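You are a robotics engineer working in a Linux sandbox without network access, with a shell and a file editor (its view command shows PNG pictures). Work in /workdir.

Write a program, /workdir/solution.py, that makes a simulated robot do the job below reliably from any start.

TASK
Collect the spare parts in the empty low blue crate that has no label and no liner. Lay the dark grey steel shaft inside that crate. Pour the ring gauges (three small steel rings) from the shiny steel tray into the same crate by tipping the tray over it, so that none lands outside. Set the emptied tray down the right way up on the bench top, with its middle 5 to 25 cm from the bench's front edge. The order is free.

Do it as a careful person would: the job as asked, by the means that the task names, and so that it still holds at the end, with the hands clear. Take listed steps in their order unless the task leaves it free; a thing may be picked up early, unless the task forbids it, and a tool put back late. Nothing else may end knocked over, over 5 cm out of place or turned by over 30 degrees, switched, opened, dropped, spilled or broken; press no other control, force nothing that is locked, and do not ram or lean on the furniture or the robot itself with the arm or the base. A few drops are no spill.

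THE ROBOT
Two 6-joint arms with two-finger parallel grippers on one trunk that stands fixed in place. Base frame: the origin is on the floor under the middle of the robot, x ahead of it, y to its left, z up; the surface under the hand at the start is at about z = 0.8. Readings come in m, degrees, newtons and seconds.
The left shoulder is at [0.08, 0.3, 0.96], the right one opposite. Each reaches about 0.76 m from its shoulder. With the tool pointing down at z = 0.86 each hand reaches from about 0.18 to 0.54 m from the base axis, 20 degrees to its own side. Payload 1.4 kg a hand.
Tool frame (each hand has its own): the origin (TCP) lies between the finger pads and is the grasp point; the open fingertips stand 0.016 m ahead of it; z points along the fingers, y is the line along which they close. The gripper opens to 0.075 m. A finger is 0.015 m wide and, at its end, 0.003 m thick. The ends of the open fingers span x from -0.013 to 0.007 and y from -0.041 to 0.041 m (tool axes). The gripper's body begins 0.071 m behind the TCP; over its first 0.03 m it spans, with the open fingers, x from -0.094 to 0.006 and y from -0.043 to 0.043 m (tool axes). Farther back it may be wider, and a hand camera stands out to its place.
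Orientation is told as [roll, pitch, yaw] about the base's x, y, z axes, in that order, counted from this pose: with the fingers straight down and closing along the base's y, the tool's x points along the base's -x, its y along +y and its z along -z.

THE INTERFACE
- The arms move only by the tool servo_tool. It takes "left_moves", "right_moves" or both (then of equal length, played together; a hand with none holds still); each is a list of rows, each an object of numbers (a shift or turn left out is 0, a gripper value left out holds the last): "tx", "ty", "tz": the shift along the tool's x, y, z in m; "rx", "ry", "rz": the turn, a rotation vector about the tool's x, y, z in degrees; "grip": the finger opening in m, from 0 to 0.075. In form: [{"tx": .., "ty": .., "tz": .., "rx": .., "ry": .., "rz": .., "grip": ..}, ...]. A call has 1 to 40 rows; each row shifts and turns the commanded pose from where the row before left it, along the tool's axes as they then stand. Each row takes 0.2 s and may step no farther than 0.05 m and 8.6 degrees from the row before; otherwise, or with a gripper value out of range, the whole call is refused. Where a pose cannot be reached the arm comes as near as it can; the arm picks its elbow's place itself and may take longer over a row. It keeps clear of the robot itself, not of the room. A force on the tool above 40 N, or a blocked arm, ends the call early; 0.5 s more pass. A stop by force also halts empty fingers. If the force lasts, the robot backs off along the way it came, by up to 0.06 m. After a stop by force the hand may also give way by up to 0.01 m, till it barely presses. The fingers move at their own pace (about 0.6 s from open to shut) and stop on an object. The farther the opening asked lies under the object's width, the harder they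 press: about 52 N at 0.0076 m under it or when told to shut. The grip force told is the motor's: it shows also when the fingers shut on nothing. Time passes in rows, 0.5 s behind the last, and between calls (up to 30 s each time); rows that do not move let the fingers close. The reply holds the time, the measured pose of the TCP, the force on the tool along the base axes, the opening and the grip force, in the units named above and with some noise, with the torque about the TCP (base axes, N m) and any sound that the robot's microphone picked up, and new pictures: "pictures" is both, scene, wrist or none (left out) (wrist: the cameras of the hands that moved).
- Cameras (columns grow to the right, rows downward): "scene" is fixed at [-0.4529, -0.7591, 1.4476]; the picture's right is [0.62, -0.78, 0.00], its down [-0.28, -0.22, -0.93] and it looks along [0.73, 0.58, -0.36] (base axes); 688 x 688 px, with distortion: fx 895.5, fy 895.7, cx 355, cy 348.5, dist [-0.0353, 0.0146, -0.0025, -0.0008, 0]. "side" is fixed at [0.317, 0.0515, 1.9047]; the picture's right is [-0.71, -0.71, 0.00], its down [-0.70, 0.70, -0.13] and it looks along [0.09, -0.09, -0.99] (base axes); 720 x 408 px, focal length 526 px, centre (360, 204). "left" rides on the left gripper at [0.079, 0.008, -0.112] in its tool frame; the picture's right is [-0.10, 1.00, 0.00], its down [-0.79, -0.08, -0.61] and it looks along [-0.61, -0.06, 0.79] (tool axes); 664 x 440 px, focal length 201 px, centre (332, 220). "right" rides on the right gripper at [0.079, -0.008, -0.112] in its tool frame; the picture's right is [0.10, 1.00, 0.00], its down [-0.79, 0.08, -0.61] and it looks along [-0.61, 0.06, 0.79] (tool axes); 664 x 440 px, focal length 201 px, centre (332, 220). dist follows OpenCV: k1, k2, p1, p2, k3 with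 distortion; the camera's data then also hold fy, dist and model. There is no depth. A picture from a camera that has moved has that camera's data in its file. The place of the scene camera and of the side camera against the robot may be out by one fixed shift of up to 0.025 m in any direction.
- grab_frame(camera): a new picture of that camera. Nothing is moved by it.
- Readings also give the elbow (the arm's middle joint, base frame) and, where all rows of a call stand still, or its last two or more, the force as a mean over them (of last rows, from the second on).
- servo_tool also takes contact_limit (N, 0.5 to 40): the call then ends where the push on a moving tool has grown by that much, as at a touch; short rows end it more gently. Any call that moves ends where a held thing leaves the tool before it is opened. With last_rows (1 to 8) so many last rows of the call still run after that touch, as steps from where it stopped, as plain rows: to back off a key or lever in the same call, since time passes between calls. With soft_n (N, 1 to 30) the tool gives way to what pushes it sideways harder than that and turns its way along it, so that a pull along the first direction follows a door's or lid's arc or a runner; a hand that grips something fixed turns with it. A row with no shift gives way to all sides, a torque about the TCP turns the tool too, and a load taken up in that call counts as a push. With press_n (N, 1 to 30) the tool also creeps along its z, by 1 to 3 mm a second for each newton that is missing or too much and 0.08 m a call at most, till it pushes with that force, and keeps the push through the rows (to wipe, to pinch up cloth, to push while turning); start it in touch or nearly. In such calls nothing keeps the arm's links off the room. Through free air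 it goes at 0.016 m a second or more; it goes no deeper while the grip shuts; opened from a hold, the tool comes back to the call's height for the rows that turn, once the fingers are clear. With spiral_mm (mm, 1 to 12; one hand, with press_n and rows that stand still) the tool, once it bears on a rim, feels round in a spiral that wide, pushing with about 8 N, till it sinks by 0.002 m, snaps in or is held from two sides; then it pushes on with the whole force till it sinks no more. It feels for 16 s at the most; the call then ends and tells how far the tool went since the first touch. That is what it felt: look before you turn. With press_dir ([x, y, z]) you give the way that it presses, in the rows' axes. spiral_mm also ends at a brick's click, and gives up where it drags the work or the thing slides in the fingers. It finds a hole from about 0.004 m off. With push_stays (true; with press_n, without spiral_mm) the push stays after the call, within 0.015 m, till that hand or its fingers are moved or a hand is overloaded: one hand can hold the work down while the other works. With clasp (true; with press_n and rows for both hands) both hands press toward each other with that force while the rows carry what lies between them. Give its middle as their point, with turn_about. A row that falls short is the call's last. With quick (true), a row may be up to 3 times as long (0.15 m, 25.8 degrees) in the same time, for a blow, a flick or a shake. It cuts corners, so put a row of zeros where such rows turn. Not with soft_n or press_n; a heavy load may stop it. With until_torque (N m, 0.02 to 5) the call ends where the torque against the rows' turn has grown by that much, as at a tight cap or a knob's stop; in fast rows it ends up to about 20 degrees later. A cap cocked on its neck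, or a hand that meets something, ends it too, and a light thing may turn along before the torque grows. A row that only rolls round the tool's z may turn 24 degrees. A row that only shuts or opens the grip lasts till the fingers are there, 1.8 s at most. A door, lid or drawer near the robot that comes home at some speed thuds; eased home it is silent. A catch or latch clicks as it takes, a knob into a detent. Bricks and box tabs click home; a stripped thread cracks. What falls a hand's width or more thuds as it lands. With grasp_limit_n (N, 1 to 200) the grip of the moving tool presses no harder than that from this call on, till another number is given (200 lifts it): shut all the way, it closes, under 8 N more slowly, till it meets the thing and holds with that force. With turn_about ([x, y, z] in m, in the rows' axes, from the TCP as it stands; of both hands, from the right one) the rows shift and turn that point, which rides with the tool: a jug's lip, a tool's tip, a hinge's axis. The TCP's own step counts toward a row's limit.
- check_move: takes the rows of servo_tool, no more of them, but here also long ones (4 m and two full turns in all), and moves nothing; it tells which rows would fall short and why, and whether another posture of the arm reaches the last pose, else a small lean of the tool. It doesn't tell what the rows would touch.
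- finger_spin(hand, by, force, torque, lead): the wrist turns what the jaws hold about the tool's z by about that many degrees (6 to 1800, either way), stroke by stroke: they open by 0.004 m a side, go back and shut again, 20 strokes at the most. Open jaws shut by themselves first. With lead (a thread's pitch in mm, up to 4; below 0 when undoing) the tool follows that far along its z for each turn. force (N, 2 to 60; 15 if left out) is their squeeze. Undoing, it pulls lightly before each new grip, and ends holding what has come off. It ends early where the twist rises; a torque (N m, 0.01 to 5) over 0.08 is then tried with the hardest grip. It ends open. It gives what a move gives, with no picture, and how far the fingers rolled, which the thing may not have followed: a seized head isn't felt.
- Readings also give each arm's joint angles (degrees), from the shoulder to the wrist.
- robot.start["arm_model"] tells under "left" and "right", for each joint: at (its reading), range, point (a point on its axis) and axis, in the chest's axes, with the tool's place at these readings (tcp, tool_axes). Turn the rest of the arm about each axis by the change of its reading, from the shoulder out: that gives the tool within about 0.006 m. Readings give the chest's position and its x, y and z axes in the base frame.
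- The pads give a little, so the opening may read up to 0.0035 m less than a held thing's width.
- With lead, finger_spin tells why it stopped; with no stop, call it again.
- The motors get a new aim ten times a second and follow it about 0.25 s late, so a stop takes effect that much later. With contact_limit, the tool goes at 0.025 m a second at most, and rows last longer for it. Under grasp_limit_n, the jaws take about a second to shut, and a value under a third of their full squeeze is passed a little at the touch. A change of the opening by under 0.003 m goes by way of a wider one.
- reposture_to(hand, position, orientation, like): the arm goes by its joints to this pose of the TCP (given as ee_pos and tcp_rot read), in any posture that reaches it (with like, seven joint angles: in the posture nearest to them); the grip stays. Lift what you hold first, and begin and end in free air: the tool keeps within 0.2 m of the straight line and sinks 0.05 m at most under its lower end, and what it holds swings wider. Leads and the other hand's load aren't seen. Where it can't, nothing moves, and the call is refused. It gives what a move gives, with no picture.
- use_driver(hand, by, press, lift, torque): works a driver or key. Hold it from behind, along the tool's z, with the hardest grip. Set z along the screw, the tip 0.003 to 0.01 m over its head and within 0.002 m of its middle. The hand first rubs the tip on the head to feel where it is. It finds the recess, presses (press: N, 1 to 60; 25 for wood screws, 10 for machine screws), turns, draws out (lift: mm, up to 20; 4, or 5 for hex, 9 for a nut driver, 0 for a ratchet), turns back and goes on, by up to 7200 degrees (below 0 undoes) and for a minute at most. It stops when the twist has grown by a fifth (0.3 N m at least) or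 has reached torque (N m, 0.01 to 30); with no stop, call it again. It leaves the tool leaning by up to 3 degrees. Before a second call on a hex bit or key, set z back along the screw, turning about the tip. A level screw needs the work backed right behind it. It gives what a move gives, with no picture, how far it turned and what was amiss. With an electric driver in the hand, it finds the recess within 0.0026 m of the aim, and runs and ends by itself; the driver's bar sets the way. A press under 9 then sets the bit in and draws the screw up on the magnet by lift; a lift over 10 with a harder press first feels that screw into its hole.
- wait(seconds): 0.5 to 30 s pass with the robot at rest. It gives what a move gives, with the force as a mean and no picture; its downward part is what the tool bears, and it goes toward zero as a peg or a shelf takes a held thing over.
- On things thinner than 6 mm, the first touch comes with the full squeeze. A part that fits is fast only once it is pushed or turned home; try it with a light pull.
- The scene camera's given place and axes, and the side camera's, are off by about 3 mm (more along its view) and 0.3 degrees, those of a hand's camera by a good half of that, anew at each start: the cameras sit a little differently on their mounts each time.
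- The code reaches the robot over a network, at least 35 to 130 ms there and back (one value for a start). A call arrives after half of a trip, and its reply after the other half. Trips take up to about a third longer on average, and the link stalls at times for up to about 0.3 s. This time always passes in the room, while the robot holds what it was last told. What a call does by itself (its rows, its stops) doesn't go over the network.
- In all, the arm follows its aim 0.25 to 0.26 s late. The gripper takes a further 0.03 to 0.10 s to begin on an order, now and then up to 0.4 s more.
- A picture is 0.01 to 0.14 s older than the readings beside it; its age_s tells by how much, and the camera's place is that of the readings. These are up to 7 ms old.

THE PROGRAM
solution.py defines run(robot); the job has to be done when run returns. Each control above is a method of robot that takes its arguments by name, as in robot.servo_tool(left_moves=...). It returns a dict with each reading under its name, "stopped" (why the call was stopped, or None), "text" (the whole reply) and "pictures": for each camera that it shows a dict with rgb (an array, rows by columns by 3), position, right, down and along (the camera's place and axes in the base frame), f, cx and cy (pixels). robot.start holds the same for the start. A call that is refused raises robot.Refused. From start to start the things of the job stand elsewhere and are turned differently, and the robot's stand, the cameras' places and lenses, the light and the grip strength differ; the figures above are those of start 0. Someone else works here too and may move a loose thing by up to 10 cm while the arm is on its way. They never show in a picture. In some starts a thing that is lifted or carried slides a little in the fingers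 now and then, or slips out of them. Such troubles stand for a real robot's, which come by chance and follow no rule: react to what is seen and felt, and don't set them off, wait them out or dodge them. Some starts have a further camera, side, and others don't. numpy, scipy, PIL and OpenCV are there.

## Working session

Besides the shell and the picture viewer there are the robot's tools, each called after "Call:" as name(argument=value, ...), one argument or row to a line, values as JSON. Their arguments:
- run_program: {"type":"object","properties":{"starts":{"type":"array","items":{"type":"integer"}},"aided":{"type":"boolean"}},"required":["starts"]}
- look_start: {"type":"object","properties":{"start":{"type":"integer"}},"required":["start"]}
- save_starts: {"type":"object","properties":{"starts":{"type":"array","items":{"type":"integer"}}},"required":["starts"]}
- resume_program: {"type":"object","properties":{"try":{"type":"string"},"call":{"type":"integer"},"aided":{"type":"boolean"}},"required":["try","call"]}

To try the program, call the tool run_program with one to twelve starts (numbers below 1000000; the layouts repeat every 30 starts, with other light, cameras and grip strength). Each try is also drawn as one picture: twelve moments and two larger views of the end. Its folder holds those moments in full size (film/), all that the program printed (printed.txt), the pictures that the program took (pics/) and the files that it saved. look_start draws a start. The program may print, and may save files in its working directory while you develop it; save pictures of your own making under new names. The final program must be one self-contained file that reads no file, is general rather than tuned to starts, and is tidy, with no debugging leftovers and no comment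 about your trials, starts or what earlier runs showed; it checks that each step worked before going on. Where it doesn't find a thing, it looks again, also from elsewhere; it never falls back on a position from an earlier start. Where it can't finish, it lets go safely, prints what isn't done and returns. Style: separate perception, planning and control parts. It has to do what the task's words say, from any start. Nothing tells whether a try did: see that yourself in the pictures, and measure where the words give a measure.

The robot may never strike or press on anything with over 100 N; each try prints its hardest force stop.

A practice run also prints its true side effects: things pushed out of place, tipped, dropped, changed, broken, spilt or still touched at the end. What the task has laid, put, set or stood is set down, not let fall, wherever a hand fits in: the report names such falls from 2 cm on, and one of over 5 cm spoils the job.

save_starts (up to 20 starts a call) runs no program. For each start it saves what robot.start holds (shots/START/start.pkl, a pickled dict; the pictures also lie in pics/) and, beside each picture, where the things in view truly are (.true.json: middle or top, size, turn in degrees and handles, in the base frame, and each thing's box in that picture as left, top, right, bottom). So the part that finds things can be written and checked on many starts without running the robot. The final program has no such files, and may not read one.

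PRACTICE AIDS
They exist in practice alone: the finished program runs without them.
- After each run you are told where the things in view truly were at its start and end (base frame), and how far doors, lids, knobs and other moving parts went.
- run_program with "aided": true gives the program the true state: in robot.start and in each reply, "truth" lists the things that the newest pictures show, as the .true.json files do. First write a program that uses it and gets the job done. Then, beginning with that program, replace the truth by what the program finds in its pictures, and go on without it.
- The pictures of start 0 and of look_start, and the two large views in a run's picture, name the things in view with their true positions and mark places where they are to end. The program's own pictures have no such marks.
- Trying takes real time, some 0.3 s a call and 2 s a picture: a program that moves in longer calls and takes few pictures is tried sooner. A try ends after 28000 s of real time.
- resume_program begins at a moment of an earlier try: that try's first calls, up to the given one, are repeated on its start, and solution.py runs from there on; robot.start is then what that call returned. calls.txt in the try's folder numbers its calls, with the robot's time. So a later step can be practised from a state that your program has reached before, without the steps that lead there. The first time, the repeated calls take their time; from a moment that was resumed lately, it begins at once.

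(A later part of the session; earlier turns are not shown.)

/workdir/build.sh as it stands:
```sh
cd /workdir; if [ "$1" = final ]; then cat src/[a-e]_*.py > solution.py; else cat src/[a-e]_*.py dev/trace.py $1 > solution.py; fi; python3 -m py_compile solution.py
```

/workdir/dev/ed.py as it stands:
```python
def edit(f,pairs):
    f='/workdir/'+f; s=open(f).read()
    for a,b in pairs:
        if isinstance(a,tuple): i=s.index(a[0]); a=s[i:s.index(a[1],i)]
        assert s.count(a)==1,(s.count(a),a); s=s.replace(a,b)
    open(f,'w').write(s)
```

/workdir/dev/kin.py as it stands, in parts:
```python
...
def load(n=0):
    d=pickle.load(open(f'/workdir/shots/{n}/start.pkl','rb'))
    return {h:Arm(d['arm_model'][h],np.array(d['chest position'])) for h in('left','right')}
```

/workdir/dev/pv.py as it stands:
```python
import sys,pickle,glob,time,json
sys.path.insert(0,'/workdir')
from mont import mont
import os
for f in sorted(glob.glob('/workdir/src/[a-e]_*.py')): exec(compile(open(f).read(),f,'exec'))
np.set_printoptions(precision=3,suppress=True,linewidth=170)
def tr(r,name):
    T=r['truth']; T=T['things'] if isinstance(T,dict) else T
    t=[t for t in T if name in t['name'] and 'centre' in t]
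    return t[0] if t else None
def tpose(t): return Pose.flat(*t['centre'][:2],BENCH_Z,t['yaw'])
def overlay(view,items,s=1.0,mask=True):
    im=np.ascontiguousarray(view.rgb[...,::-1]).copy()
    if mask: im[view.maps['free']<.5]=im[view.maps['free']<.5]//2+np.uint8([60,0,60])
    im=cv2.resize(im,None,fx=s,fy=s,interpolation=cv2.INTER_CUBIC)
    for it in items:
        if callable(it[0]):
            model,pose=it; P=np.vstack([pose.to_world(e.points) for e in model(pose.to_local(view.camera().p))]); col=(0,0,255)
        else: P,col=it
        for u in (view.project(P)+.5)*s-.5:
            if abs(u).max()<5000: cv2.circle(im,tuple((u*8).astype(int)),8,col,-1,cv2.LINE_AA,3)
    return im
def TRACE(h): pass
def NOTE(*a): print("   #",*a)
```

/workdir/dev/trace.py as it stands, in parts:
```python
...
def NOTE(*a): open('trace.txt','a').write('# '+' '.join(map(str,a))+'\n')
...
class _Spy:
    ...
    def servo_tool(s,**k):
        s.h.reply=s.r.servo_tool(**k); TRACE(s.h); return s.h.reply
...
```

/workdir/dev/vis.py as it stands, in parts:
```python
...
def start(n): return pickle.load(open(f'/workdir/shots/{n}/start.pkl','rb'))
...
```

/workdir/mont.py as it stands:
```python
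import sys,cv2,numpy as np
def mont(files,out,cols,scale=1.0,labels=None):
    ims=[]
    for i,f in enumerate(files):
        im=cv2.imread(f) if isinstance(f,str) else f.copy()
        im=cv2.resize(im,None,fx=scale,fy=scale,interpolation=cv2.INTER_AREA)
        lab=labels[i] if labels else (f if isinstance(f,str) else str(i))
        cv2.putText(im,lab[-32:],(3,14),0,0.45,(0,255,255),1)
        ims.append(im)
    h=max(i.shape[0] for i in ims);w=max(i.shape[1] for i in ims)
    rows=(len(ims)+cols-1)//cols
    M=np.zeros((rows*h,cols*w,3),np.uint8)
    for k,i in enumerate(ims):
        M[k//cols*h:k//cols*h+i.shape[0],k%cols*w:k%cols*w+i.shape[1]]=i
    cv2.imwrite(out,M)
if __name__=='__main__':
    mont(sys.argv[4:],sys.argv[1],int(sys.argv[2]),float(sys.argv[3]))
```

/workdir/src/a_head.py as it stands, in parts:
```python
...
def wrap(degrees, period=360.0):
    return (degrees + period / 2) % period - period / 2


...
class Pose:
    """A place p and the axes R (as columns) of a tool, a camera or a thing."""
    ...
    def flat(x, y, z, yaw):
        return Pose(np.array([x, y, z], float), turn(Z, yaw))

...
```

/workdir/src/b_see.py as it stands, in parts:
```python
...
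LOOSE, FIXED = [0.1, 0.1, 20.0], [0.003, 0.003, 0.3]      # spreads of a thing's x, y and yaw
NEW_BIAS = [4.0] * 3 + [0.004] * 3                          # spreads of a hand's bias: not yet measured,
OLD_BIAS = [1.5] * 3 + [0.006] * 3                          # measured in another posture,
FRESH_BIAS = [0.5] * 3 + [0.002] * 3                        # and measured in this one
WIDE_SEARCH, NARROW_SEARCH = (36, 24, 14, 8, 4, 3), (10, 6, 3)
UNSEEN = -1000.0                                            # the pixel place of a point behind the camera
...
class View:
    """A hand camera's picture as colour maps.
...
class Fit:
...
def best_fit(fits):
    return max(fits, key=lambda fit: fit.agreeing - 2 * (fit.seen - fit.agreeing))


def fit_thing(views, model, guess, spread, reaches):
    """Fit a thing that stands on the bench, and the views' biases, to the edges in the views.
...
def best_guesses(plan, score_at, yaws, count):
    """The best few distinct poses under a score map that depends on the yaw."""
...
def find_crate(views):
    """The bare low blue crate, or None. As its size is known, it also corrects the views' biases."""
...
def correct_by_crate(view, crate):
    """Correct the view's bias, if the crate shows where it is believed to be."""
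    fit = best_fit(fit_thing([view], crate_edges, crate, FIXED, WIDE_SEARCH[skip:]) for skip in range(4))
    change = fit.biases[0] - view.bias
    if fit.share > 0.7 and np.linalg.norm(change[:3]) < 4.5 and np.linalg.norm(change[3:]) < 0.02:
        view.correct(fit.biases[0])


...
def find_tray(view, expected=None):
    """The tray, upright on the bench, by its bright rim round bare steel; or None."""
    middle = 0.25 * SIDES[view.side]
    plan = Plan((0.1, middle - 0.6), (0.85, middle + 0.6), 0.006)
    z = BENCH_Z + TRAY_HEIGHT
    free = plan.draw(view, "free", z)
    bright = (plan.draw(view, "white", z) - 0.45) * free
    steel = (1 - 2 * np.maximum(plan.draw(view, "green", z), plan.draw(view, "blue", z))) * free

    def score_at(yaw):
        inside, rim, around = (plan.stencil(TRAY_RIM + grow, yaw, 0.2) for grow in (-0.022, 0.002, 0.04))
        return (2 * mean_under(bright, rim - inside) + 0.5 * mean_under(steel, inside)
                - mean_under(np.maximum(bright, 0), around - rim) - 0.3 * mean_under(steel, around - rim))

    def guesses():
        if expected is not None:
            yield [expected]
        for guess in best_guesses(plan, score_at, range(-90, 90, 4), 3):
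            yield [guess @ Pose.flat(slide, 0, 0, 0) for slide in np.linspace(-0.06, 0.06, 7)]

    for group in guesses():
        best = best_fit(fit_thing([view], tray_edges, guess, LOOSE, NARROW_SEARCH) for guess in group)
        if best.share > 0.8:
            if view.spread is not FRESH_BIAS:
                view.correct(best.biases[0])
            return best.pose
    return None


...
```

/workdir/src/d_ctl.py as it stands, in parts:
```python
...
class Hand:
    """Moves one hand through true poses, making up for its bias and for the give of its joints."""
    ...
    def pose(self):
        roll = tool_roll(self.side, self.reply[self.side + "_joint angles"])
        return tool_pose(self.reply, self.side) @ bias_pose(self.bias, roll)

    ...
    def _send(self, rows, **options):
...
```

Call:
run_program(
  starts=[126,138,134,120,123,132,133,135],
)

```text
start 126: the program ran to its end; ended at 143 s after 82 calls; force stops 0; side effects: none; picture: runs/015_start126/film.png
truly, at the start (base frame, m): dark steel shaft middle [0.536, 0.425, 0.805], turned 82.0 degrees; empty low crate top [0.475, 0.05, 0.814], turned 0.0 degrees; steel wash tray middle [0.47, -0.27, 0.822], turned 0.0 degrees; empty low crate middle [0.475, 0.05, 0.837], turned 0.0 degrees; 12 mm GO ring gauge middle [0.378, -0.27, 0.809], turned -90.0 degrees; 6 mm GO ring gauge middle [0.47, -0.27, 0.809], turned -90.0 degrees; 5 mm GO ring gauge middle [0.424, -0.27, 0.809], turned -90.0 degrees; front of the inspection bench top [0.465, -0.5, 0.8], turned -90.0 degrees; 8 mm GO ring gauge middle [0.635, -0.235, 0.805], turned -103.0 degrees; dial needle middle [0.664, -0.43, 0.931], turned to -0.1 degrees (shut 0.0, open 576.0); dial plunger middle [0.675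, -0.43, 0.874], slid to -0.0 (shut 0.0, open 0.008); dial arm middle [0.688, -0.434, 0.925], turned to -0.0 degrees (shut 0.0, open 100.0); lid of the gauge case middle [0.779, -0.2, 0.824], turned to -0.0 degrees (shut 0.0, open 105.0); wooden gauge case middle [0.78, -0.2, 0.81], turned -90.0 degrees
truly, at the end (base frame, m): dark steel shaft middle [0.412, 0.033, 0.819], turned -100.0 degrees; empty low crate top [0.475, 0.05, 0.814], turned 0.0 degrees; steel wash tray middle [0.46, -0.375, 0.822], turned -77.0 degrees; empty low crate middle [0.475, 0.05, 0.837], turned 0.0 degrees; 12 mm GO ring gauge middle [0.457, 0.01, 0.825], turned -38.0 degrees; 6 mm GO ring gauge middle [0.436, 0.028, 0.819], turned -88.0 degrees; 5 mm GO ring gauge middle [0.438, 0.056, 0.824], turned 10.0 degrees; front of the inspection bench top [0.465, -0.5, 0.8], turned -90.0 degrees; 8 mm GO ring gauge middle [0.635, -0.235, 0.805], turned -103.0 degrees; 10 mm GO ring gauge middle [0.635, -0.155, 0.805], turned -78.0 degrees; left bench drawer middle [0.493, 0.23, 0.652], slid to 0.0 (shut 0.0, open 0.34)
truly, parts that move: dial needle turns from 0 (shut) to 576 (open) degrees: -0.1 at the start, -0.1 to -0.1 on the way, -0.1 at the end; dial plunger slides from 0 (shut) to 8 (open) mm: -0 at the start, -0 to -0 on the way, -0 at the end; dial arm turns from 0 (shut) to 100 (open) degrees: -0 at the start, -0 to -0 on the way, -0 at the end; lid of the gauge case turns from 0 (shut) to 105 (open) degrees: -0 at the start, -0 to -0 on the way, -0 at the end; left bench drawer slides from 0 (shut) to 340 (open) mm: 0 at the start, 0 to 0 on the way, 0 at the end; sliding jaw of the caliper slides from 0 (shut) to 130 (open) mm: 20 at the start, 20 to 20 on the way, 20 at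 the end
The job is done.

start 138: the program ran to its end; ended at 136 s after 77 calls; force stops 0; side effects: none; picture: runs/015_start138/film.png
truly, at the start (base frame, m): dark steel shaft middle [0.425, 0.393, 0.805], turned -24.0 degrees; empty low crate top [0.425, 0.05, 0.814], turned 0.0 degrees; steel wash tray middle [0.42, -0.27, 0.822], turned 0.0 degrees; empty low crate middle [0.425, 0.05, 0.837], turned 0.0 degrees; 12 mm GO ring gauge middle [0.328, -0.27, 0.809], turned -90.0 degrees; 6 mm GO ring gauge middle [0.42, -0.27, 0.809], turned -90.0 degrees; 5 mm GO ring gauge middle [0.374, -0.27, 0.809], turned -90.0 degrees; front of the inspection bench top [0.415, -0.5, 0.8], turned -90.0 degrees; 8 mm GO ring gauge middle [0.585, -0.235, 0.805], turned -103.0 degrees; 10 mm GO ring gauge middle [0.585, -0.155, 0.805], turned -78.0 degrees; left bench drawer middle [0.443, 0.23, 0.652], slid to 0.0 (shut 0.0, open 0.34); dial needle middle [0.614, -0.43, 0.931], turned to -0.1 degrees (shut 0.0, open 576.0); steel shaft middle [0.656, 0.351, 0.819], turned -90.0 degrees; dial arm middle [0.638, -0.434, 0.925], turned to -0.0 degrees (shut 0.0, open 100.0); steel shaft middle [0.666, 0.351, 0.819], turned -90.0 degrees; steel shaft middle [0.676, 0.351, 0.819], turned -90.0 degrees
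truly, at the end (base frame, m): dark steel shaft middle [0.379, 0.062, 0.819], turned -89.0 degrees; empty low crate top [0.425, 0.05, 0.814], turned 0.0 degrees; steel wash tray middle [0.415, -0.358, 0.822], turned -76.0 degrees; empty low crate middle [0.425, 0.05, 0.837], turned 0.0 degrees; 12 mm GO ring gauge middle [0.544, -0.097, 0.829], turned 123.0 degrees; 6 mm GO ring gauge middle [0.428, 0.071, 0.819], turned -69.0 degrees; 5 mm GO ring gauge middle [0.41, 0.043, 0.819], turned 35.0 degrees; front of the inspection bench top [0.415, -0.5, 0.8], turned -90.0 degrees; 8 mm GO ring gauge middle [0.587, -0.235, 0.805], turned -105.0 degrees; 10 mm GO ring gauge middle [0.585, -0.155, 0.805], turned -78.0 degrees; dial arm middle [0.638, -0.434, 0.925], turned to -0.0 degrees (shut 0.0, open 100.0); left bench drawer middle [0.443, 0.23, 0.652], slid to 0.0 (shut 0.0, open 0.34); steel shaft middle [0.656, 0.351, 0.819], turned -90.0 degrees; steel shaft middle [0.666, 0.351, 0.819], turned -90.0 degrees; steel shaft middle [0.676, 0.351, 0.819], turned -90.0 degrees
truly, parts that move: left bench drawer slides from 0 (shut) to 340 (open) mm: 0 at the start, 0 to 0 on the way, 0 at the end; dial needle turns from 0 (shut) to 576 (open) degrees: -0.1 at the start, -0.1 to -0.1 on the way, -0.1 at the end; dial arm turns from 0 (shut) to 100 (open) degrees: -0 at the start, -0 to -0 on the way, -0 at the end; lid of the gauge case turns from 0 (shut) to 105 (open) degrees: -0 at the start, -0 to -0 on the way, -0 at the end; dial plunger slides from 0 (shut) to 8 (open) mm: -0 at the start, -0 to -0 on the way, -0 at the end
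The job is done.

start 134: the program ran to its end; ended at 142 s after 80 calls; force stops 0; side effects: none; picture: runs/015_start134/film.png
truly, at the start (base frame, m): dark steel shaft middle [0.418, 0.187, 0.805], turned -4.0 degrees; empty low crate top [0.475, -0.05, 0.814], turned 0.0 degrees; steel wash tray middle [0.47, -0.37, 0.822], turned 0.0 degrees; empty low crate middle [0.475, -0.05, 0.837], turned 0.0 degrees; 12 mm GO ring gauge middle [0.378, -0.37, 0.809], turned -90.0 degrees; 6 mm GO ring gauge middle [0.47, -0.37, 0.809], turned -90.0 degrees; 5 mm GO ring gauge middle [0.424, -0.37, 0.809], turned -90.0 degrees; front of the inspection bench top [0.465, -0.6, 0.8], turned -90.0 degrees; 8 mm GO ring gauge middle [0.635, -0.335, 0.805], turned -103.0 degrees; 10 mm GO ring gauge middle [0.635, -0.255, 0.805], turned -78.0 degrees; left bench drawer middle [0.493, 0.13, 0.652], slid to 0.0 (shut 0.0, open 0.34); steel shaft middle [0.696, 0.248, 0.819], turned -90.0 degrees; steel shaft middle [0.706, 0.251, 0.819], turned -90.0 degrees; steel shaft middle [0.716, 0.251, 0.819], turned -90.0 degrees; steel shaft middle [0.726, 0.251, 0.819], turned -90.0 degrees; steel shaft middle [0.737, 0.249, 0.819], turned -90.0 degrees
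truly, at the end (base frame, m): dark steel shaft middle [0.434, -0.026, 0.819], turned -87.0 degrees; empty low crate top [0.475, -0.05, 0.814], turned 0.0 degrees; steel wash tray middle [0.454, -0.479, 0.822], turned -75.0 degrees; empty low crate middle [0.475, -0.05, 0.837], turned 0.0 degrees; 12 mm GO ring gauge middle [0.45, 0.027, 0.824], turned -15.0 degrees; 6 mm GO ring gauge middle [0.476, -0.023, 0.819], turned 138.0 degrees; 5 mm GO ring gauge middle [0.441, 0.063, 0.825], turned -30.0 degrees; front of the inspection bench top [0.465, -0.6, 0.8], turned -90.0 degrees; 10 mm GO ring gauge middle [0.635, -0.255, 0.805], turned -78.0 degrees; 8 mm GO ring gauge middle [0.636, -0.335, 0.805], turned -104.0 degrees; left bench drawer middle [0.493, 0.13, 0.652], slid to 0.0 (shut 0.0, open 0.34); steel shaft middle [0.696, 0.248, 0.819], turned -90.0 degrees
truly, parts that move: left bench drawer slides from 0 (shut) to 340 (open) mm: 0 at the start, 0 to 0 on the way, 0 at the end; dial needle turns from 0 (shut) to 576 (open) degrees: -0.1 at the start, -0.1 to -0.1 on the way, -0.1 at the end; dial plunger slides from 0 (shut) to 8 (open) mm: -0 at the start, -0 to -0 on the way, -0 at the end; dial arm turns from 0 (shut) to 100 (open) degrees: -0 at the start, -0 to -0 on the way, -0 at the end; lid of the gauge case turns from 0 (shut) to 105 (open) degrees: -0 at the start, -0 to -0 on the way, -0 at the end; sliding jaw of the caliper slides from 0 (shut) to 130 (open) mm: 20 at the start, 20 to 20 on the way, 20 at the end
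The job is done.

start 120: the program ran to its end; ended at 154 s after 83 calls; force stops 0; side effects: none; picture: runs/015_start120/film.png
truly, at the start (base frame, m): dark steel shaft middle [0.445, 0.324, 0.805], turned -1.0 degrees; empty low crate top [0.475, 0.05, 0.814], turned 0.0 degrees; steel wash tray middle [0.47, -0.27, 0.822], turned 0.0 degrees; empty low crate middle [0.475, 0.05, 0.837], turned 0.0 degrees; 12 mm GO ring gauge middle [0.378, -0.27, 0.809], turned -90.0 degrees; 6 mm GO ring gauge middle [0.47, -0.27, 0.809], turned -90.0 degrees; 5 mm GO ring gauge middle [0.424, -0.27, 0.809], turned -90.0 degrees; front of the inspection bench top [0.465, -0.5, 0.8], turned -90.0 degrees; 8 mm GO ring gauge middle [0.635, -0.235, 0.805], turned -103.0 degrees; left bench drawer middle [0.493, 0.23, 0.652], slid to 0.0 (shut 0.0, open 0.34); steel shaft middle [0.665, 0.35, 0.819], turned -90.0 degrees; 10 mm GO ring gauge middle [0.635, -0.155, 0.805], turned -78.0 degrees; steel shaft middle [0.675, 0.352, 0.819], turned -90.0 degrees; dial needle middle [0.664, -0.43, 0.931], turned to -0.1 degrees (shut 0.0, open 576.0); steel shaft middle [0.686, 0.35, 0.819], turned -90.0 degrees; steel shaft middle [0.696, 0.348, 0.819], turned -90.0 degrees
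truly, at the end (base frame, m): dark steel shaft middle [0.4, 0.068, 0.819], turned -92.0 degrees; empty low crate top [0.475, 0.05, 0.814], turned 0.0 degrees; steel wash tray middle [0.451, -0.388, 0.822], turned -75.0 degrees; empty low crate middle [0.475, 0.05, 0.837], turned 0.0 degrees; 12 mm GO ring gauge middle [0.448, 0.018, 0.819], turned -49.0 degrees; 6 mm GO ring gauge middle [0.359, -0.121, 0.819], turned 131.0 degrees; 5 mm GO ring gauge middle [0.396, -0.122, 0.829], turned 82.0 degrees; front of the inspection bench top [0.465, -0.5, 0.8], turned -90.0 degrees; 10 mm GO ring gauge middle [0.635, -0.155, 0.805], turned -78.0 degrees; 8 mm GO ring gauge middle [0.636, -0.235, 0.805], turned -103.0 degrees; steel shaft middle [0.665, 0.35, 0.819], turned -90.0 degrees; steel shaft middle [0.675, 0.352, 0.819], turned -90.0 degrees; steel shaft middle [0.686, 0.35, 0.819], turned -90.0 degrees; steel shaft middle [0.696, 0.348, 0.819], turned -90.0 degrees; steel shaft middle [0.706, 0.351, 0.819], turned -90.0 degrees; dial arm middle [0.688, -0.434, 0.925], turned to -0.0 degrees (shut 0.0, open 100.0)
truly, parts that move: left bench drawer slides from 0 (shut) to 340 (open) mm: 0 at the start, 0 to 0 on the way, 0 at the end; dial needle turns from 0 (shut) to 576 (open) degrees: -0.1 at the start, -0.1 to -0.1 on the way, -0.1 at the end; dial arm turns from 0 (shut) to 100 (open) degrees: -0 at the start, -0 to -0 on the way, -0 at the end; lid of the gauge case turns from 0 (shut) to 105 (open) degrees: -0 at the start, -0 to -0 on the way, -0 at the end; sliding jaw of the caliper slides from 0 (shut) to 130 (open) mm: 20 at the start, 20 to 20 on the way, 20 at the end; dial plunger slides from 0 (shut) to 8 (open) mm: -0 at the start, -0 to -0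 on the way, -0 at the end
The job is done.

start 123: the program ran to its end; ended at 140 s after 81 calls; force stops 0; side effects: none; picture: runs/015_start123/film.png
truly, at the start (base frame, m): dark steel shaft middle [0.431, 0.399, 0.805], turned -138.0 degrees; empty low crate top [0.475, 0.05, 0.814], turned 0.0 degrees; steel wash tray middle [0.47, -0.27, 0.822], turned 0.0 degrees; empty low crate middle [0.475, 0.05, 0.837], turned 0.0 degrees; 12 mm GO ring gauge middle [0.378, -0.27, 0.809], turned -90.0 degrees; 6 mm GO ring gauge middle [0.47, -0.27, 0.809], turned -90.0 degrees; 5 mm GO ring gauge middle [0.424, -0.27, 0.809], turned -90.0 degrees; front of the inspection bench top [0.465, -0.5, 0.8], turned -90.0 degrees; 8 mm GO ring gauge middle [0.635, -0.235, 0.805], turned -103.0 degrees; left bench drawer middle [0.493, 0.23, 0.652], slid to 0.0 (shut 0.0, open 0.34); 10 mm GO ring gauge middle [0.635, -0.155, 0.805], turned -78.0 degrees; dial arm middle [0.688, -0.434, 0.925], turned to -0.0 degrees (shut 0.0, open 100.0); lid of the gauge case middle [0.779, -0.2, 0.824], turned to -0.0 degrees (shut 0.0, open 105.0); wooden gauge case middle [0.78, -0.2, 0.81], turned -90.0 degrees; crate of unchecked shafts middle [0.83, 0.35, 0.907], turned -90.0 degrees; steel shaft middle [0.747, 0.056, 0.805], turned -180.0 degrees
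truly, at the end (base frame, m): dark steel shaft middle [0.417, 0.04, 0.819], turned 91.0 degrees; empty low crate top [0.475, 0.05, 0.814], turned 0.0 degrees; steel wash tray middle [0.463, -0.395, 0.822], turned -76.0 degrees; empty low crate middle [0.475, 0.05, 0.837], turned 0.0 degrees; 12 mm GO ring gauge middle [0.45, 0.023, 0.819], turned -44.0 degrees; 6 mm GO ring gauge middle [0.493, 0.044, 0.819], turned -106.0 degrees; 5 mm GO ring gauge middle [0.431, 0.05, 0.824], turned -34.0 degrees; front of the inspection bench top [0.465, -0.5, 0.8], turned -90.0 degrees; 8 mm GO ring gauge middle [0.636, -0.235, 0.805], turned -104.0 degrees; 10 mm GO ring gauge middle [0.635, -0.155, 0.805], turned -78.0 degrees; left bench drawer middle [0.493, 0.23, 0.652], slid to 0.0 (shut 0.0, open 0.34)
truly, parts that move: left bench drawer slides from 0 (shut) to 340 (open) mm: 0 at the start, 0 to 0 on the way, 0 at the end; dial arm turns from 0 (shut) to 100 (open) degrees: -0 at the start, -0 to -0 on the way, -0 at the end; lid of the gauge case turns from 0 (shut) to 105 (open) degrees: -0 at the start, -0 to -0 on the way, -0 at the end; sliding jaw of the caliper slides from 0 (shut) to 130 (open) mm: 20 at the start, 20 to 20 on the way, 20 at the end; dial plunger slides from 0 (shut) to 8 (open) mm: -0 at the start, -0 to -0 on the way, -0 at the end
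The job is done.

start 132: the program ran to its end; ended at 140 s after 79 calls; force stops 0; side effects: none; picture: runs/015_start132/film.png
truly, at the start (base frame, m): dark steel shaft middle [0.49, 0.345, 0.805], turned -101.0 degrees; empty low crate top [0.475, 0.0, 0.814], turned 0.0 degrees; steel wash tray middle [0.47, -0.32, 0.822], turned 0.0 degrees; empty low crate middle [0.475, 0.0, 0.837], turned 0.0 degrees; 12 mm GO ring gauge middle [0.378, -0.32, 0.809], turned -90.0 degrees; 6 mm GO ring gauge middle [0.47, -0.32, 0.809], turned -90.0 degrees; 5 mm GO ring gauge middle [0.424, -0.32, 0.809], turned -90.0 degrees; front of the inspection bench top [0.465, -0.55, 0.8], turned -90.0 degrees; 8 mm GO ring gauge middle [0.635, -0.285, 0.805], turned -103.0 degrees; 10 mm GO ring gauge middle [0.635, -0.205, 0.805], turned -78.0 degrees; dial needle middle [0.664, -0.48, 0.931], turned to -0.1 degrees (shut 0.0, open 576.0); dial plunger middle [0.675, -0.48, 0.874], slid to -0.0 (shut 0.0, open 0.008); dial arm middle [0.688, -0.484, 0.925], turned to -0.0 degrees (shut 0.0, open 100.0); lid of the gauge case middle [0.779, -0.25, 0.824], turned to -0.0 degrees (shut 0.0, open 105.0); wooden gauge case middle [0.78, -0.25, 0.81], turned -90.0 degrees; steel shaft middle [0.751, -0.056, 0.805], turned -180.0 degrees
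truly, at the end (base frame, m): dark steel shaft middle [0.413, -0.007, 0.819], turned -100.0 degrees; empty low crate top [0.475, 0.0, 0.814], turned 0.0 degrees; steel wash tray middle [0.454, -0.438, 0.822], turned -76.0 degrees; empty low crate middle [0.475, 0.0, 0.837], turned 0.0 degrees; 12 mm GO ring gauge middle [0.453, -0.007, 0.819], turned -39.0 degrees; 6 mm GO ring gauge middle [0.484, -0.066, 0.819], turned 132.0 degrees; 5 mm GO ring gauge middle [0.471, -0.036, 0.819], turned -178.0 degrees; front of the inspection bench top [0.465, -0.55, 0.8], turned -90.0 degrees; 10 mm GO ring gauge middle [0.635, -0.205, 0.805], turned -78.0 degrees; 8 mm GO ring gauge middle [0.637, -0.285, 0.805], turned -104.0 degrees; left bench drawer middle [0.493, 0.18, 0.652], slid to 0.0 (shut 0.0, open 0.34)
truly, parts that move: dial needle turns from 0 (shut) to 576 (open) degrees: -0.1 at the start, -0.1 to -0.1 on the way, -0.1 at the end; dial plunger slides from 0 (shut) to 8 (open) mm: -0 at the start, -0 to -0 on the way, -0 at the end; dial arm turns from 0 (shut) to 100 (open) degrees: -0 at the start, -0 to -0 on the way, -0 at the end; lid of the gauge case turns from 0 (shut) to 105 (open) degrees: -0 at the start, -0 to -0 on the way, -0 at the end; left bench drawer slides from 0 (shut) to 340 (open) mm: 0 at the start, 0 to 0 on the way, 0 at the end
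The job is done.

start 133: the program ran to its end; ended at 174 s after 93 calls; force stops 0; side effects: none; picture: runs/015_start133/film.png
truly, at the start (base frame, m): dark steel shaft middle [0.351, 0.292, 0.805], turned -101.0 degrees; empty low crate top [0.425, -0.05, 0.814], turned 0.0 degrees; steel wash tray middle [0.42, -0.37, 0.822], turned 0.0 degrees; empty low crate middle [0.425, -0.05, 0.837], turned 0.0 degrees; 12 mm GO ring gauge middle [0.328, -0.37, 0.809], turned -90.0 degrees; 6 mm GO ring gauge middle [0.42, -0.37, 0.809], turned -90.0 degrees; 5 mm GO ring gauge middle [0.374, -0.37, 0.809], turned -90.0 degrees; front of the inspection bench top [0.415, -0.6, 0.8], turned -90.0 degrees; 8 mm GO ring gauge middle [0.585, -0.335, 0.805], turned -103.0 degrees; 10 mm GO ring gauge middle [0.585, -0.255, 0.805], turned -78.0 degrees; steel shaft middle [0.625, 0.252, 0.819], turned -90.0 degrees; steel shaft middle [0.636, 0.25, 0.819], turned -90.0 degrees; steel shaft middle [0.646, 0.248, 0.819], turned -90.0 degrees; steel shaft middle [0.656, 0.251, 0.819], turned -90.0 degrees; steel shaft middle [0.666, 0.251, 0.819], turned -90.0 degrees; steel shaft middle [0.676, 0.251, 0.819], turned -90.0 degrees
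truly, at the end (base frame, m): dark steel shaft middle [0.362, -0.023, 0.819], turned 90.0 degrees; empty low crate top [0.425, -0.05, 0.814], turned 0.0 degrees; steel wash tray middle [0.401, -0.477, 0.822], turned -77.0 degrees; empty low crate middle [0.425, -0.05, 0.837], turned 0.0 degrees; 12 mm GO ring gauge middle [0.451, -0.086, 0.819], turned 9.0 degrees; 6 mm GO ring gauge middle [0.398, -0.037, 0.819], turned -16.0 degrees; 5 mm GO ring gauge middle [0.431, -0.059, 0.819], turned 46.0 degrees; front of the inspection bench top [0.415, -0.6, 0.8], turned -90.0 degrees; 10 mm GO ring gauge middle [0.585, -0.255, 0.805], turned -78.0 degrees; 8 mm GO ring gauge middle [0.586, -0.335, 0.805], turned -104.0 degrees; steel shaft middle [0.625, 0.252, 0.819], turned -90.0 degrees; steel shaft middle [0.636, 0.25, 0.819], turned -90.0 degrees; steel shaft middle [0.646, 0.248, 0.819], turned -90.0 degrees; steel shaft middle [0.656, 0.251, 0.819], turned -90.0 degrees; steel shaft middle [0.666, 0.251, 0.819], turned -90.0 degrees; left bench drawer middle [0.443, 0.13, 0.652], slid to 0.0 (shut 0.0, open 0.34)
truly, parts that move: dial needle turns from 0 (shut) to 576 (open) degrees: -0.1 at the start, -0.1 to -0.1 on the way, -0.1 at the end; dial plunger slides from 0 (shut) to 8 (open) mm: -0 at the start, -0 to -0 on the way, -0 at the end; dial arm turns from 0 (shut) to 100 (open) degrees: -0 at the start, -0 to -0 on the way, -0 at the end; lid of the gauge case turns from 0 (shut) to 105 (open) degrees: -0 at the start, -0 to -0 on the way, -0 at the end; left bench drawer slides from 0 (shut) to 340 (open) mm: 0 at the start, 0 to 0 on the way, 0 at the end
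Setback: the tray has gone.
The job is done.

start 135: the program ran to its end; ended at 143 s after 80 calls; force stops 0; side effects: none; picture: runs/015_start135/film.png
truly, at the start (base frame, m): dark steel shaft middle [0.485, 0.284, 0.805], turned 51.0 degrees; empty low crate top [0.475, -0.05, 0.814], turned 0.0 degrees; steel wash tray middle [0.47, -0.37, 0.822], turned 0.0 degrees; empty low crate middle [0.475, -0.05, 0.837], turned 0.0 degrees; 12 mm GO ring gauge middle [0.378, -0.37, 0.809], turned -90.0 degrees; 6 mm GO ring gauge middle [0.47, -0.37, 0.809], turned -90.0 degrees; 5 mm GO ring gauge middle [0.424, -0.37, 0.809], turned -90.0 degrees; front of the inspection bench top [0.465, -0.6, 0.8], turned -90.0 degrees; 8 mm GO ring gauge middle [0.635, -0.335, 0.805], turned -103.0 degrees; 10 mm GO ring gauge middle [0.635, -0.255, 0.805], turned -78.0 degrees; steel shaft middle [0.665, 0.25, 0.819], turned -90.0 degrees; steel shaft middle [0.675, 0.252, 0.819], turned -90.0 degrees; steel shaft middle [0.686, 0.25, 0.819], turned -90.0 degrees; left bench drawer middle [0.493, 0.13, 0.652], slid to 0.0 (shut 0.0, open 0.34); steel shaft middle [0.696, 0.248, 0.819], turned -90.0 degrees; steel shaft middle [0.706, 0.251, 0.819], turned -90.0 degrees
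truly, at the end (base frame, m): dark steel shaft middle [0.419, -0.018, 0.819], turned -90.0 degrees; empty low crate top [0.475, -0.05, 0.814], turned 0.0 degrees; steel wash tray middle [0.457, -0.481, 0.822], turned -75.0 degrees; empty low crate middle [0.475, -0.05, 0.837], turned 0.0 degrees; 12 mm GO ring gauge middle [0.448, 0.011, 0.819], turned -58.0 degrees; 6 mm GO ring gauge middle [0.494, -0.006, 0.819], turned 81.0 degrees; 5 mm GO ring gauge middle [0.456, 0.061, 0.819], turned 31.0 degrees; front of the inspection bench top [0.465, -0.6, 0.8], turned -90.0 degrees; 10 mm GO ring gauge middle [0.635, -0.255, 0.805], turned -78.0 degrees; 8 mm GO ring gauge middle [0.635, -0.335, 0.805], turned -103.0 degrees; steel shaft middle [0.665, 0.25, 0.819], turned -90.0 degrees; steel shaft middle [0.675, 0.252, 0.819], turned -90.0 degrees; steel shaft middle [0.686, 0.25, 0.819], turned -90.0 degrees; left bench drawer middle [0.493, 0.13, 0.652], slid to 0.0 (shut 0.0, open 0.34); steel shaft middle [0.696, 0.248, 0.819], turned -90.0 degrees
truly, parts that move: left bench drawer slides from 0 (shut) to 340 (open) mm: 0 at the start, 0 to 0 on the way, 0 at the end; dial needle turns from 0 (shut) to 576 (open) degrees: -0.1 at the start, -0.1 to -0.1 on the way, -0.1 at the end; dial plunger slides from 0 (shut) to 8 (open) mm: -0 at the start, -0 to -0 on the way, -0 at the end; dial arm turns from 0 (shut) to 100 (open) degrees: -0 at the start, -0 to -0 on the way, -0 at the end; lid of the gauge case turns from 0 (shut) to 105 (open) degrees: -0 at the start, -0 to -0 on the way, -0 at the end
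The job is done.
```

```bash
cd /workdir/runs && sed -n '/>> take_tray/,$p' 015_start133/trace.txt | grep '^#' | cut -c1-200 | head -16; for r in 015_*; do echo $r; grep -B3 -m1 'op=0.009\|op=0.008' $r/trace.txt | cut -c1-110 | sed 's/z=\[[^]]*\]//' | head -3 | tail -2; grep -B2 -m1 'l .*op=0.0\(29\|30\)' $r/trace.txt | cut -c1-110 | sed 's/z=\[[^]]*\]//' | sed -n 2p;  sed -n '/>> set_tray/,$p' $r/trace.txt | grep -B1 -m1 'op=0.0\(39\|40\)' | cut -c1-110 | sed 's/z=\[[^]]*\]//' | head -1; done; cd ../dev; cat > s26.py <<'E'
from pv import *
log=pickle.load(open('/workdir/runs/015_start133/log.pkl','rb')); ims=[]
T=Pose.flat(.42,-.37,.8,0)
for n,b,r,step,st in [e for e in log if e[3]=='take_tray'][:2]:
    v=View(r,n,b,OLD_BIAS); c=Pose(*st['crate']); correct_by_crate(v,c)
    f=fit_thing([v],tray_edges,T,LOOSE,NARROW_SEARCH); print('tray',f.seen,f.agreeing,f.pose.p,f.pose.yaw)
    ims.append(overlay(v,[(crate_edges,c),(tray_edges,f.pose)],2,False)[:700,300:1100])
mont(ims,'/workdir/v/a.png',2,1)
E
python3 s26.py
```

```text
# >> take_tray
# tray_grasp ([ 0.423 -0.361  0.8  ]/1.3,[ 0.394 -0.425  0.824]/-178.7)
# crate confirmed [ 0.3  2.5 -5.5] [ 3.  3. -2.]
# tray [ 0.313 -0.37   0.8  ]/2.0
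# tray_grasp ([ 0.313 -0.37   0.8  ]/2.0,[ 0.286 -0.434  0.825]/-178.0)
# crate NOT confirmed [ 0.3  2.5 -5.5] [ 3.  3. -2.]
# tray None
# SETBACK in take_tray the tray has gone
# >> recover
# reposture
# >> recover
# reposture
# >> survey
# scene crate [ 0.419 -0.041  0.8  ]/1.0 tray [ 0.418 -0.36   0.8  ]/1.2 shaft [ 0.359 -0.019  0.819]/-89.1 rings 0 bias [array([ 1. ,  1. , -0.3]), array([ 1.3,  3.4, -4.4])]
# >> take_tray
# tray_grasp ([ 0.418 -0.36   0.8  ]/1.2,[ 0.39  -0.424  0.825]/-178.8)
015_start120
t=32.2 l p=[0.452 0.326 0.823]  lag=[2 0 6] F=[0.5, -0.3, 1.2] op=0.0359 q=[-3, 42, 84, 5
t=33.2 l p=[0.452 0.326 0.82 ]  lag=[ 3  0 10] F=[0.8, -0.8, 4.0] op=0.0359 q=[-3, 42, 84
t=52.6 l p=[0.413 0.054 0.836]  lag=[ 0 -4 20] F=[3.0, -4.3, 8.5] op=0.0093 q=[40, 47, 72
t=129.6 r p=[ 0.382 -0.369  0.822]  lag=[-3 -1  8] F=[-2.4, -0.5, 4.5] op=0.0024 q=[-23, 
015_start123
t=28.1 l p=[0.429 0.398 0.816]  lag=[3 0 5] F=[3.2, 0.3, 1.7] op=0.036 q=[-20, 40, 88, 51, 86, 
t=29.1 l p=[0.429 0.399 0.814]  lag=[3 1 9] F=[4.2, 1.3, 4.0] op=0.036 q=[-20, 40, 89, 51, 86, 
t=129.7 r p=[ 0.39  -0.38   0.821]  lag=[-2 -1  7] F=[-2.5, 0.8, 3.2] op=0.0029 q=[-22, 3
015_start126
t=32.4 l p=[0.53  0.425 0.816]  lag=[ 0 -1  6] F=[-3.5, -1.8, 3.0] op=0.036 q=[-8, 46, 81
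t=33.3 l p=[0.53  0.425 0.816]  lag=[ 0 -1 13] F=[-0.2, -1.2, 4.2] op=0.0361 q=[-8, 46, 8
t=59.5 l p=[0.416 0.044 0.834]  lag=[ 2 -1 18] F=[-0.4, 0.9, 6.2] op=0.0091 q=[26, 40, 88
t=133.6 r p=[ 0.388 -0.347  0.821]  lag=[-4 -2  6] F=[-1.2, 0.3, 2.0] op=0.0028 q=[-19, 3
015_start132
t=29.7 l p=[0.492 0.348 0.819]  lag=[3 1 7] F=[0.3, -0.6, 2.9] op=0.0361 q=[-12, 47, 76, 58, 88
t=30.7 l p=[0.492 0.348 0.818]  lag=[ 3  1 14] F=[0.7, 0.3, 6.1] op=0.0361 q=[-12, 47, 76, 58, 
t=130.1 r p=[ 0.382 -0.413  0.829]  lag=[-3  0 14] F=[-0.2, -0.9, 6.3] op=0.0027 q=[-28, 
015_start133
t=29.7 l p=[0.35  0.294 0.814]  lag=[2 0 7] F=[-1.7, 0.4, 5.2] op=0.0359 q=[-7, 18, 124, 38, 91
t=30.8 l p=[0.35  0.295 0.813]  lag=[ 2  0 14] F=[-0.8, 0.1, 10.9] op=0.0361 q=[-7, 18, 1
t=164.7 r p=[ 0.331 -0.469  0.827]  lag=[-2 -2 12] F=[-2.0, -0.5, 5.8] op=0.04 q=[-42, 34
015_start134
t=28.0 l p=[0.421 0.188 0.825]  lag=[ 2  3 12] F=[-2.2, 2.0, 5.2] op=0.0361 q=[8, 38, 93,
t=29.1 l p=[0.421 0.188 0.825]  lag=[ 2  3 19] F=[-1.6, 0.8, 8.7] op=0.0361 q=[8, 38, 93,
t=50.9 l p=[ 0.436 -0.033  0.834]  lag=[ 6 -1 13] F=[1.7, -2.1, 3.9] op=0.03 q=[48, 52, 6
t=131.2 r p=[ 0.385 -0.47   0.826]  lag=[ 0 -2 11] F=[1.9, -0.7, 5.6] op=0.0028 q=[-36, 4
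015_start135
t=30.2 l p=[0.487 0.29  0.816]  lag=[ 3 -1  9] F=[0.5, -1.0, 4.9] op=0.0358 q=[-4, 43, 82
t=31.2 l p=[0.487 0.29  0.815]  lag=[ 3  0 15] F=[1.2, 0.1, 6.1] op=0.0358 q=[-4, 44, 82,
t=51.5 l p=[ 0.432 -0.027  0.836]  lag=[ 2 -1 15] F=[1.9, -2.0, 5.0] op=0.0091 q=[49, 52,
t=131.9 r p=[ 0.389 -0.469  0.825]  lag=[ 0 -1 11] F=[0.5, -1.3, 5.9] op=0.0025 q=[-34, 4
015_start138
t=29.1 l p=[0.422 0.398 0.821]  lag=[ 4 -1  7] F=[2.1, -0.4, 4.4] op=0.0361 q=[-11, 33, 1
t=30.1 l p=[0.422 0.398 0.821]  lag=[ 4 -1 13] F=[4.2, -0.8, 8.0] op=0.0361 q=[-11, 33, 1
t=51.0 l p=[0.365 0.054 0.835]  lag=[-3 -1 17] F=[-0.5, 0.5, 7.5] op=0.03 q=[41, 40, 84, 
t=126.0 r p=[ 0.343 -0.347  0.824]  lag=[ 0 -1  9] F=[0.0, -0.6, 7.3] op=0.0028 q=[-24, 2
tray 68 65 [ 0.414 -0.366  0.8  ] 1.8939265266269467
tray 31 28 [ 0.413 -0.365  0.8  ] 1.3348198054268605
```

View /workdir/v/a.png

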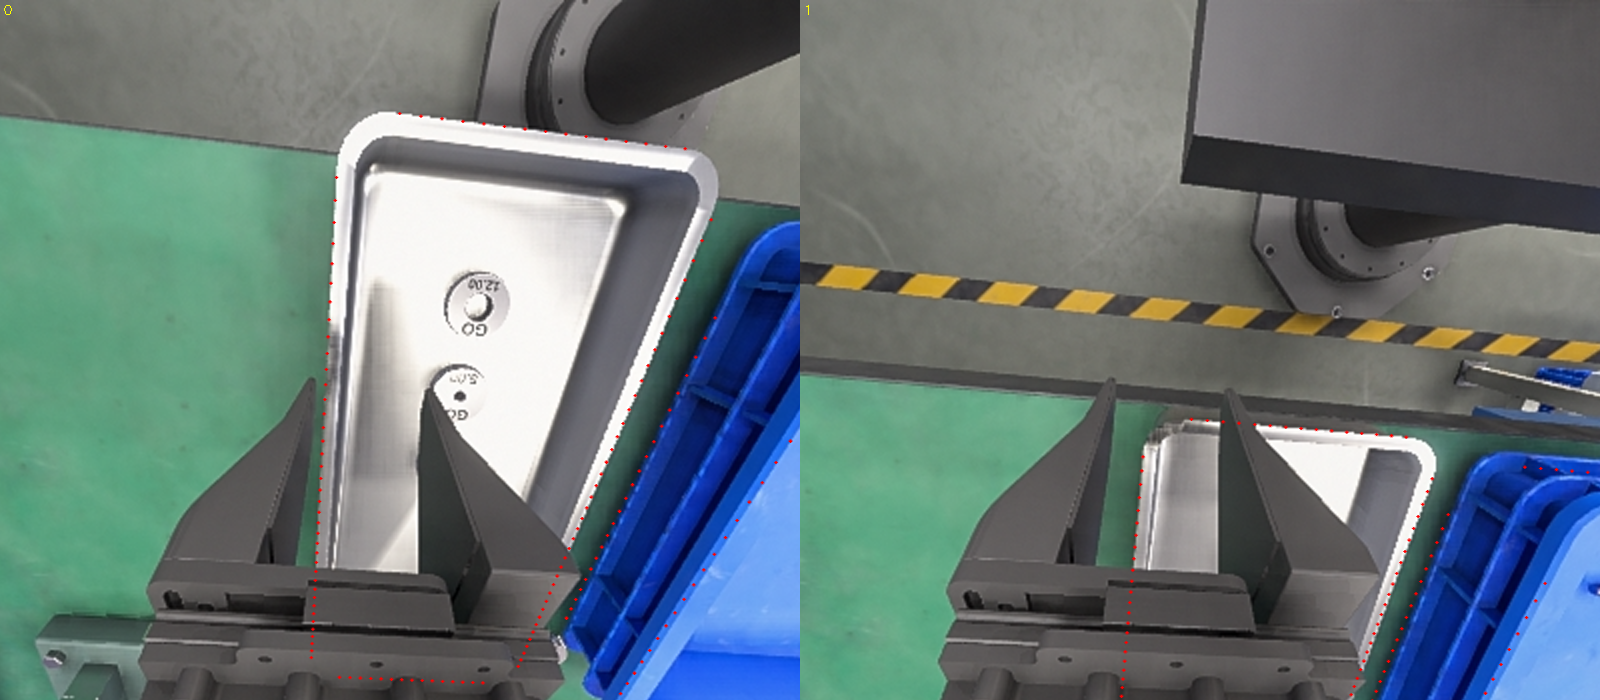

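```bash
cd /workdir/dev && python3 - <<'E'
from ed import edit
edit('src/b_see.py',[
(('''    def guesses():
        if expected''','''        if best.share > 0.8:'''),'''    guesses = best_guesses(plan, score_at, range(-90, 90, 4), 3)
    known = [] if expected is None else [expected]
    for guess in guesses:
        starts = [start @ Pose.flat(slide, 0, 0, 0) for start in (guess, *known) for slide in np.linspace(-0.1, 0.1, 15)]
        best = best_fit(fit_thing([view], tray_edges, start, LOOSE, NARROW_SEARCH) for start in starts)
'''),
('NARROW_SEARCH = (36, 24, 14, 8, 4, 3), (10, 6, 3)','NARROW_SEARCH = (36, 24, 14, 8, 4, 3), (14, 8, 4, 3)'),
])
E
cat > s27.py <<'E'
from pv import *
from multiprocessing import Pool
def one(f):
    log=pickle.load(open(f,'rb')); out=f.split('/')[-2][-8:]; rng=np.random.default_rng(0)
    c=Pose(*log[-1][4]['crate']); C=Pose.flat(*(np.round((c.p[:2]-[.025,0])/.05)*.05+[.025,0]),.8,0); T=C@Pose.flat(-.005,-.32,0,0)
    def err(t,T=T): return ' None' if t is None else f" {((t.p-T.p)[:2]*1e3).round().astype(int)}/{wrap(t.yaw-T.yaw,180):.0f}"
    V={n:View(r,n,np.zeros(6),NEW_BIAS) for n,b,r,*_ in log[:2]}; c=find_crate(list(V.values())); t0=time.time(); out+=err(find_tray(V['right']))+f' {time.time()-t0:.1f}s |'
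    n,b,r,step,st=next(e for e in log if e[3]=='take_tray')
    v=View(r,n,V['right'].bias,OLD_BIAS); correct_by_crate(v,c)
    for d in ((.009,.009,2),(-.009,-.009,-2),(.06,.03,10),(-.05,.06,-20)): out+=err(find_tray(v,T@Pose.flat(d[0],d[1],0,d[2])))
    v=View(r,n,V['right'].bias,OLD_BIAS); out+=' | nocrate'+err(find_tray(v,T@Pose.flat(.005,-.005,0,1)))
    n,b,r,step,st=[e for e in log if e[0]=='right'][-1]
    V={n:View(r,n,np.zeros(6),NEW_BIAS) for n,b,r,*_ in log[-2:]}; find_crate(list(V.values()))
    return out+' | end'+err(find_tray(V['right']),C)
for l in Pool(2).imap(one,sorted(glob.glob('/workdir/runs/015*/log.pkl')+glob.glob('/workdir/runs/013*/log.pkl'))): print(l)
E
time python3 s27.py
```

```text
start121 [-6  4]/-0 3.0s | [-3  1]/-0 [-3  1]/-0 [-3  1]/-0 [-3  1]/-0 | nocrate [-2  0]/-0 | end [ -30 -421]/-74
start122 [-2  5]/1 2.8s | [-2  2]/1 [-2  2]/1 [-2  2]/1 [-2  2]/1 | nocrate [1 0]/-0 | end [ -22 -415]/-76
start126 [4 2]/2 3.1s | [-38  -2]/1 [-38  -2]/1 [-38  -2]/1 [-38  -2]/1 | nocrate [-53  -2]/1 | end [  -4 -436]/-75
start131 [-3  6]/0 3.5s | [-3  3]/1 [-3  3]/1 [-3  3]/1 [-3  3]/1 | nocrate [-1 -1]/-0 | end [ -28 -422]/-75
start134 [-8 -1]/-0 2.8s | [-7 -4]/0 [-7 -4]/0 [-7 -4]/0 [-7 -4]/0 | nocrate [-4 -5]/-1 | end [ -25 -444]/-74
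start138 [-2  0]/-0 2.8s | [-1 -3]/0 [-1 -3]/0 [-1 -3]/0 [-1 -3]/0 | nocrate [ 0 -5]/-0 | end [  -5 -318]/-0
start120 [-7  2]/-0 2.3s | [-6  1]/-0 [-6  1]/-0 [-6  1]/-0 [-6  1]/-0 | nocrate [-4 -1]/-1 | end [ -33 -436]/-76
start123 [-1  2]/1 2.9s | [-4  0]/1 [-4  0]/1 [-4  0]/1 [-4  0]/1 | nocrate [-5  0]/0 | end [ -11 -442]/-75
start126 [4 2]/2 3.0s | [0 1]/1 [0 1]/1 [0 1]/1 [0 1]/1 | nocrate [-1  0]/1 | end [  -8 -422]/-75
start132 [-1  4]/1 2.9s | [-2  2]/1 [-2  1]/1 [-2  2]/1 [-2  2]/1 | nocrate [-4 -2]/0 | end [ -22 -434]/-76
start133 [1 9]/1 3.2s | [-6  4]/1 [-6  3]/1 [-6  4]/1 [-6  4]/1 | nocrate [-6 -2]/1 | end [ -29 -421]/-77
start134 [-8 -1]/-0 3.6s | [-6 -3]/-0 [-6 -3]/-0 [-6 -3]/-0 [-6 -3]/-0 | nocrate [-4 -4]/-1 | end [ -30 -429]/-76
start135 [-1  4]/1 3.1s | [-3  2]/0 [-3  2]/0 [-3  2]/0 [-3  2]/0 | nocrate [0 1]/-0 | end [ -18 -426]/-75
start138 [1 1]/-0 3.2s | [0 0]/-0 [0 0]/-0 [0 0]/-0 [0 0]/-0 | nocrate [-3 -4]/0 | end [  -9 -405]/-76
real	3m30.819s
user	6m44.301s
sys	0m1.130s
```

```bash
cd /workdir/runs && for r in 00[89]_* 013_* 015_*; do echo -n "$r:$(grep -c 'shaft_grasp' $r/trace.txt)/$(grep -c 'tray_grasp' $r/trace.txt) "; done; echo; cd ..; cat > dev/t_drop.py <<'E'

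# test only: let go of the held thing once, at a chosen waypoint, to exercise the recovery
_carry=Hand.carry; _N={'left':0,'right':0}
def _pick(robot):
    k=int(abs(robot.start['left_ee_pos'][0]*1e4+robot.start['right_ee_pos'][2]*1e4+robot.start['left_tcp_rot'][0]*10))
    return k
PLAN={}
def carry(self,path,*a):
    for pose in path:
        _carry(self,[pose],*a); _N[self.side]+=1
        if _N[self.side]==PLAN.get(self.side):
            NOTE('TEST DROP',self.side,self.pose.p); print('test drop',self.side,self.pose.p)
            self.robot.servo_tool(**{self.side+'_moves':[{'grip':.022},{},{'grip':0.}]}); self._send([{}])
Hand.carry=carry
_run=run
def run(robot):
    k=_pick(robot); PLAN.update(left=2+k%4); _run(robot)
E
sh build.sh dev/t_drop.py
```

```text
008_start60:0/0 008_start62:0/0 008_start74:0/0 009_start100:1/1 009_start101:1/2 009_start90:2/1 009_start91:3/1 009_start92:1/1 009_start93:1/1 009_start94:1/1 009_start95:1/1 009_start96:1/1 009_start97:1/1 009_start98:1/2 009_start99:1/1 013_start121:1/3 013_start122:1/1 013_start126:4/1 013_start131:1/2 013_start134:1/1 013_start138:1/12 015_start120:1/1 015_start123:1/1 015_start126:1/1 015_start132:1/1 015_start133:1/3 015_start134:1/1 015_start135:1/1 015_start138:1/1 
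```

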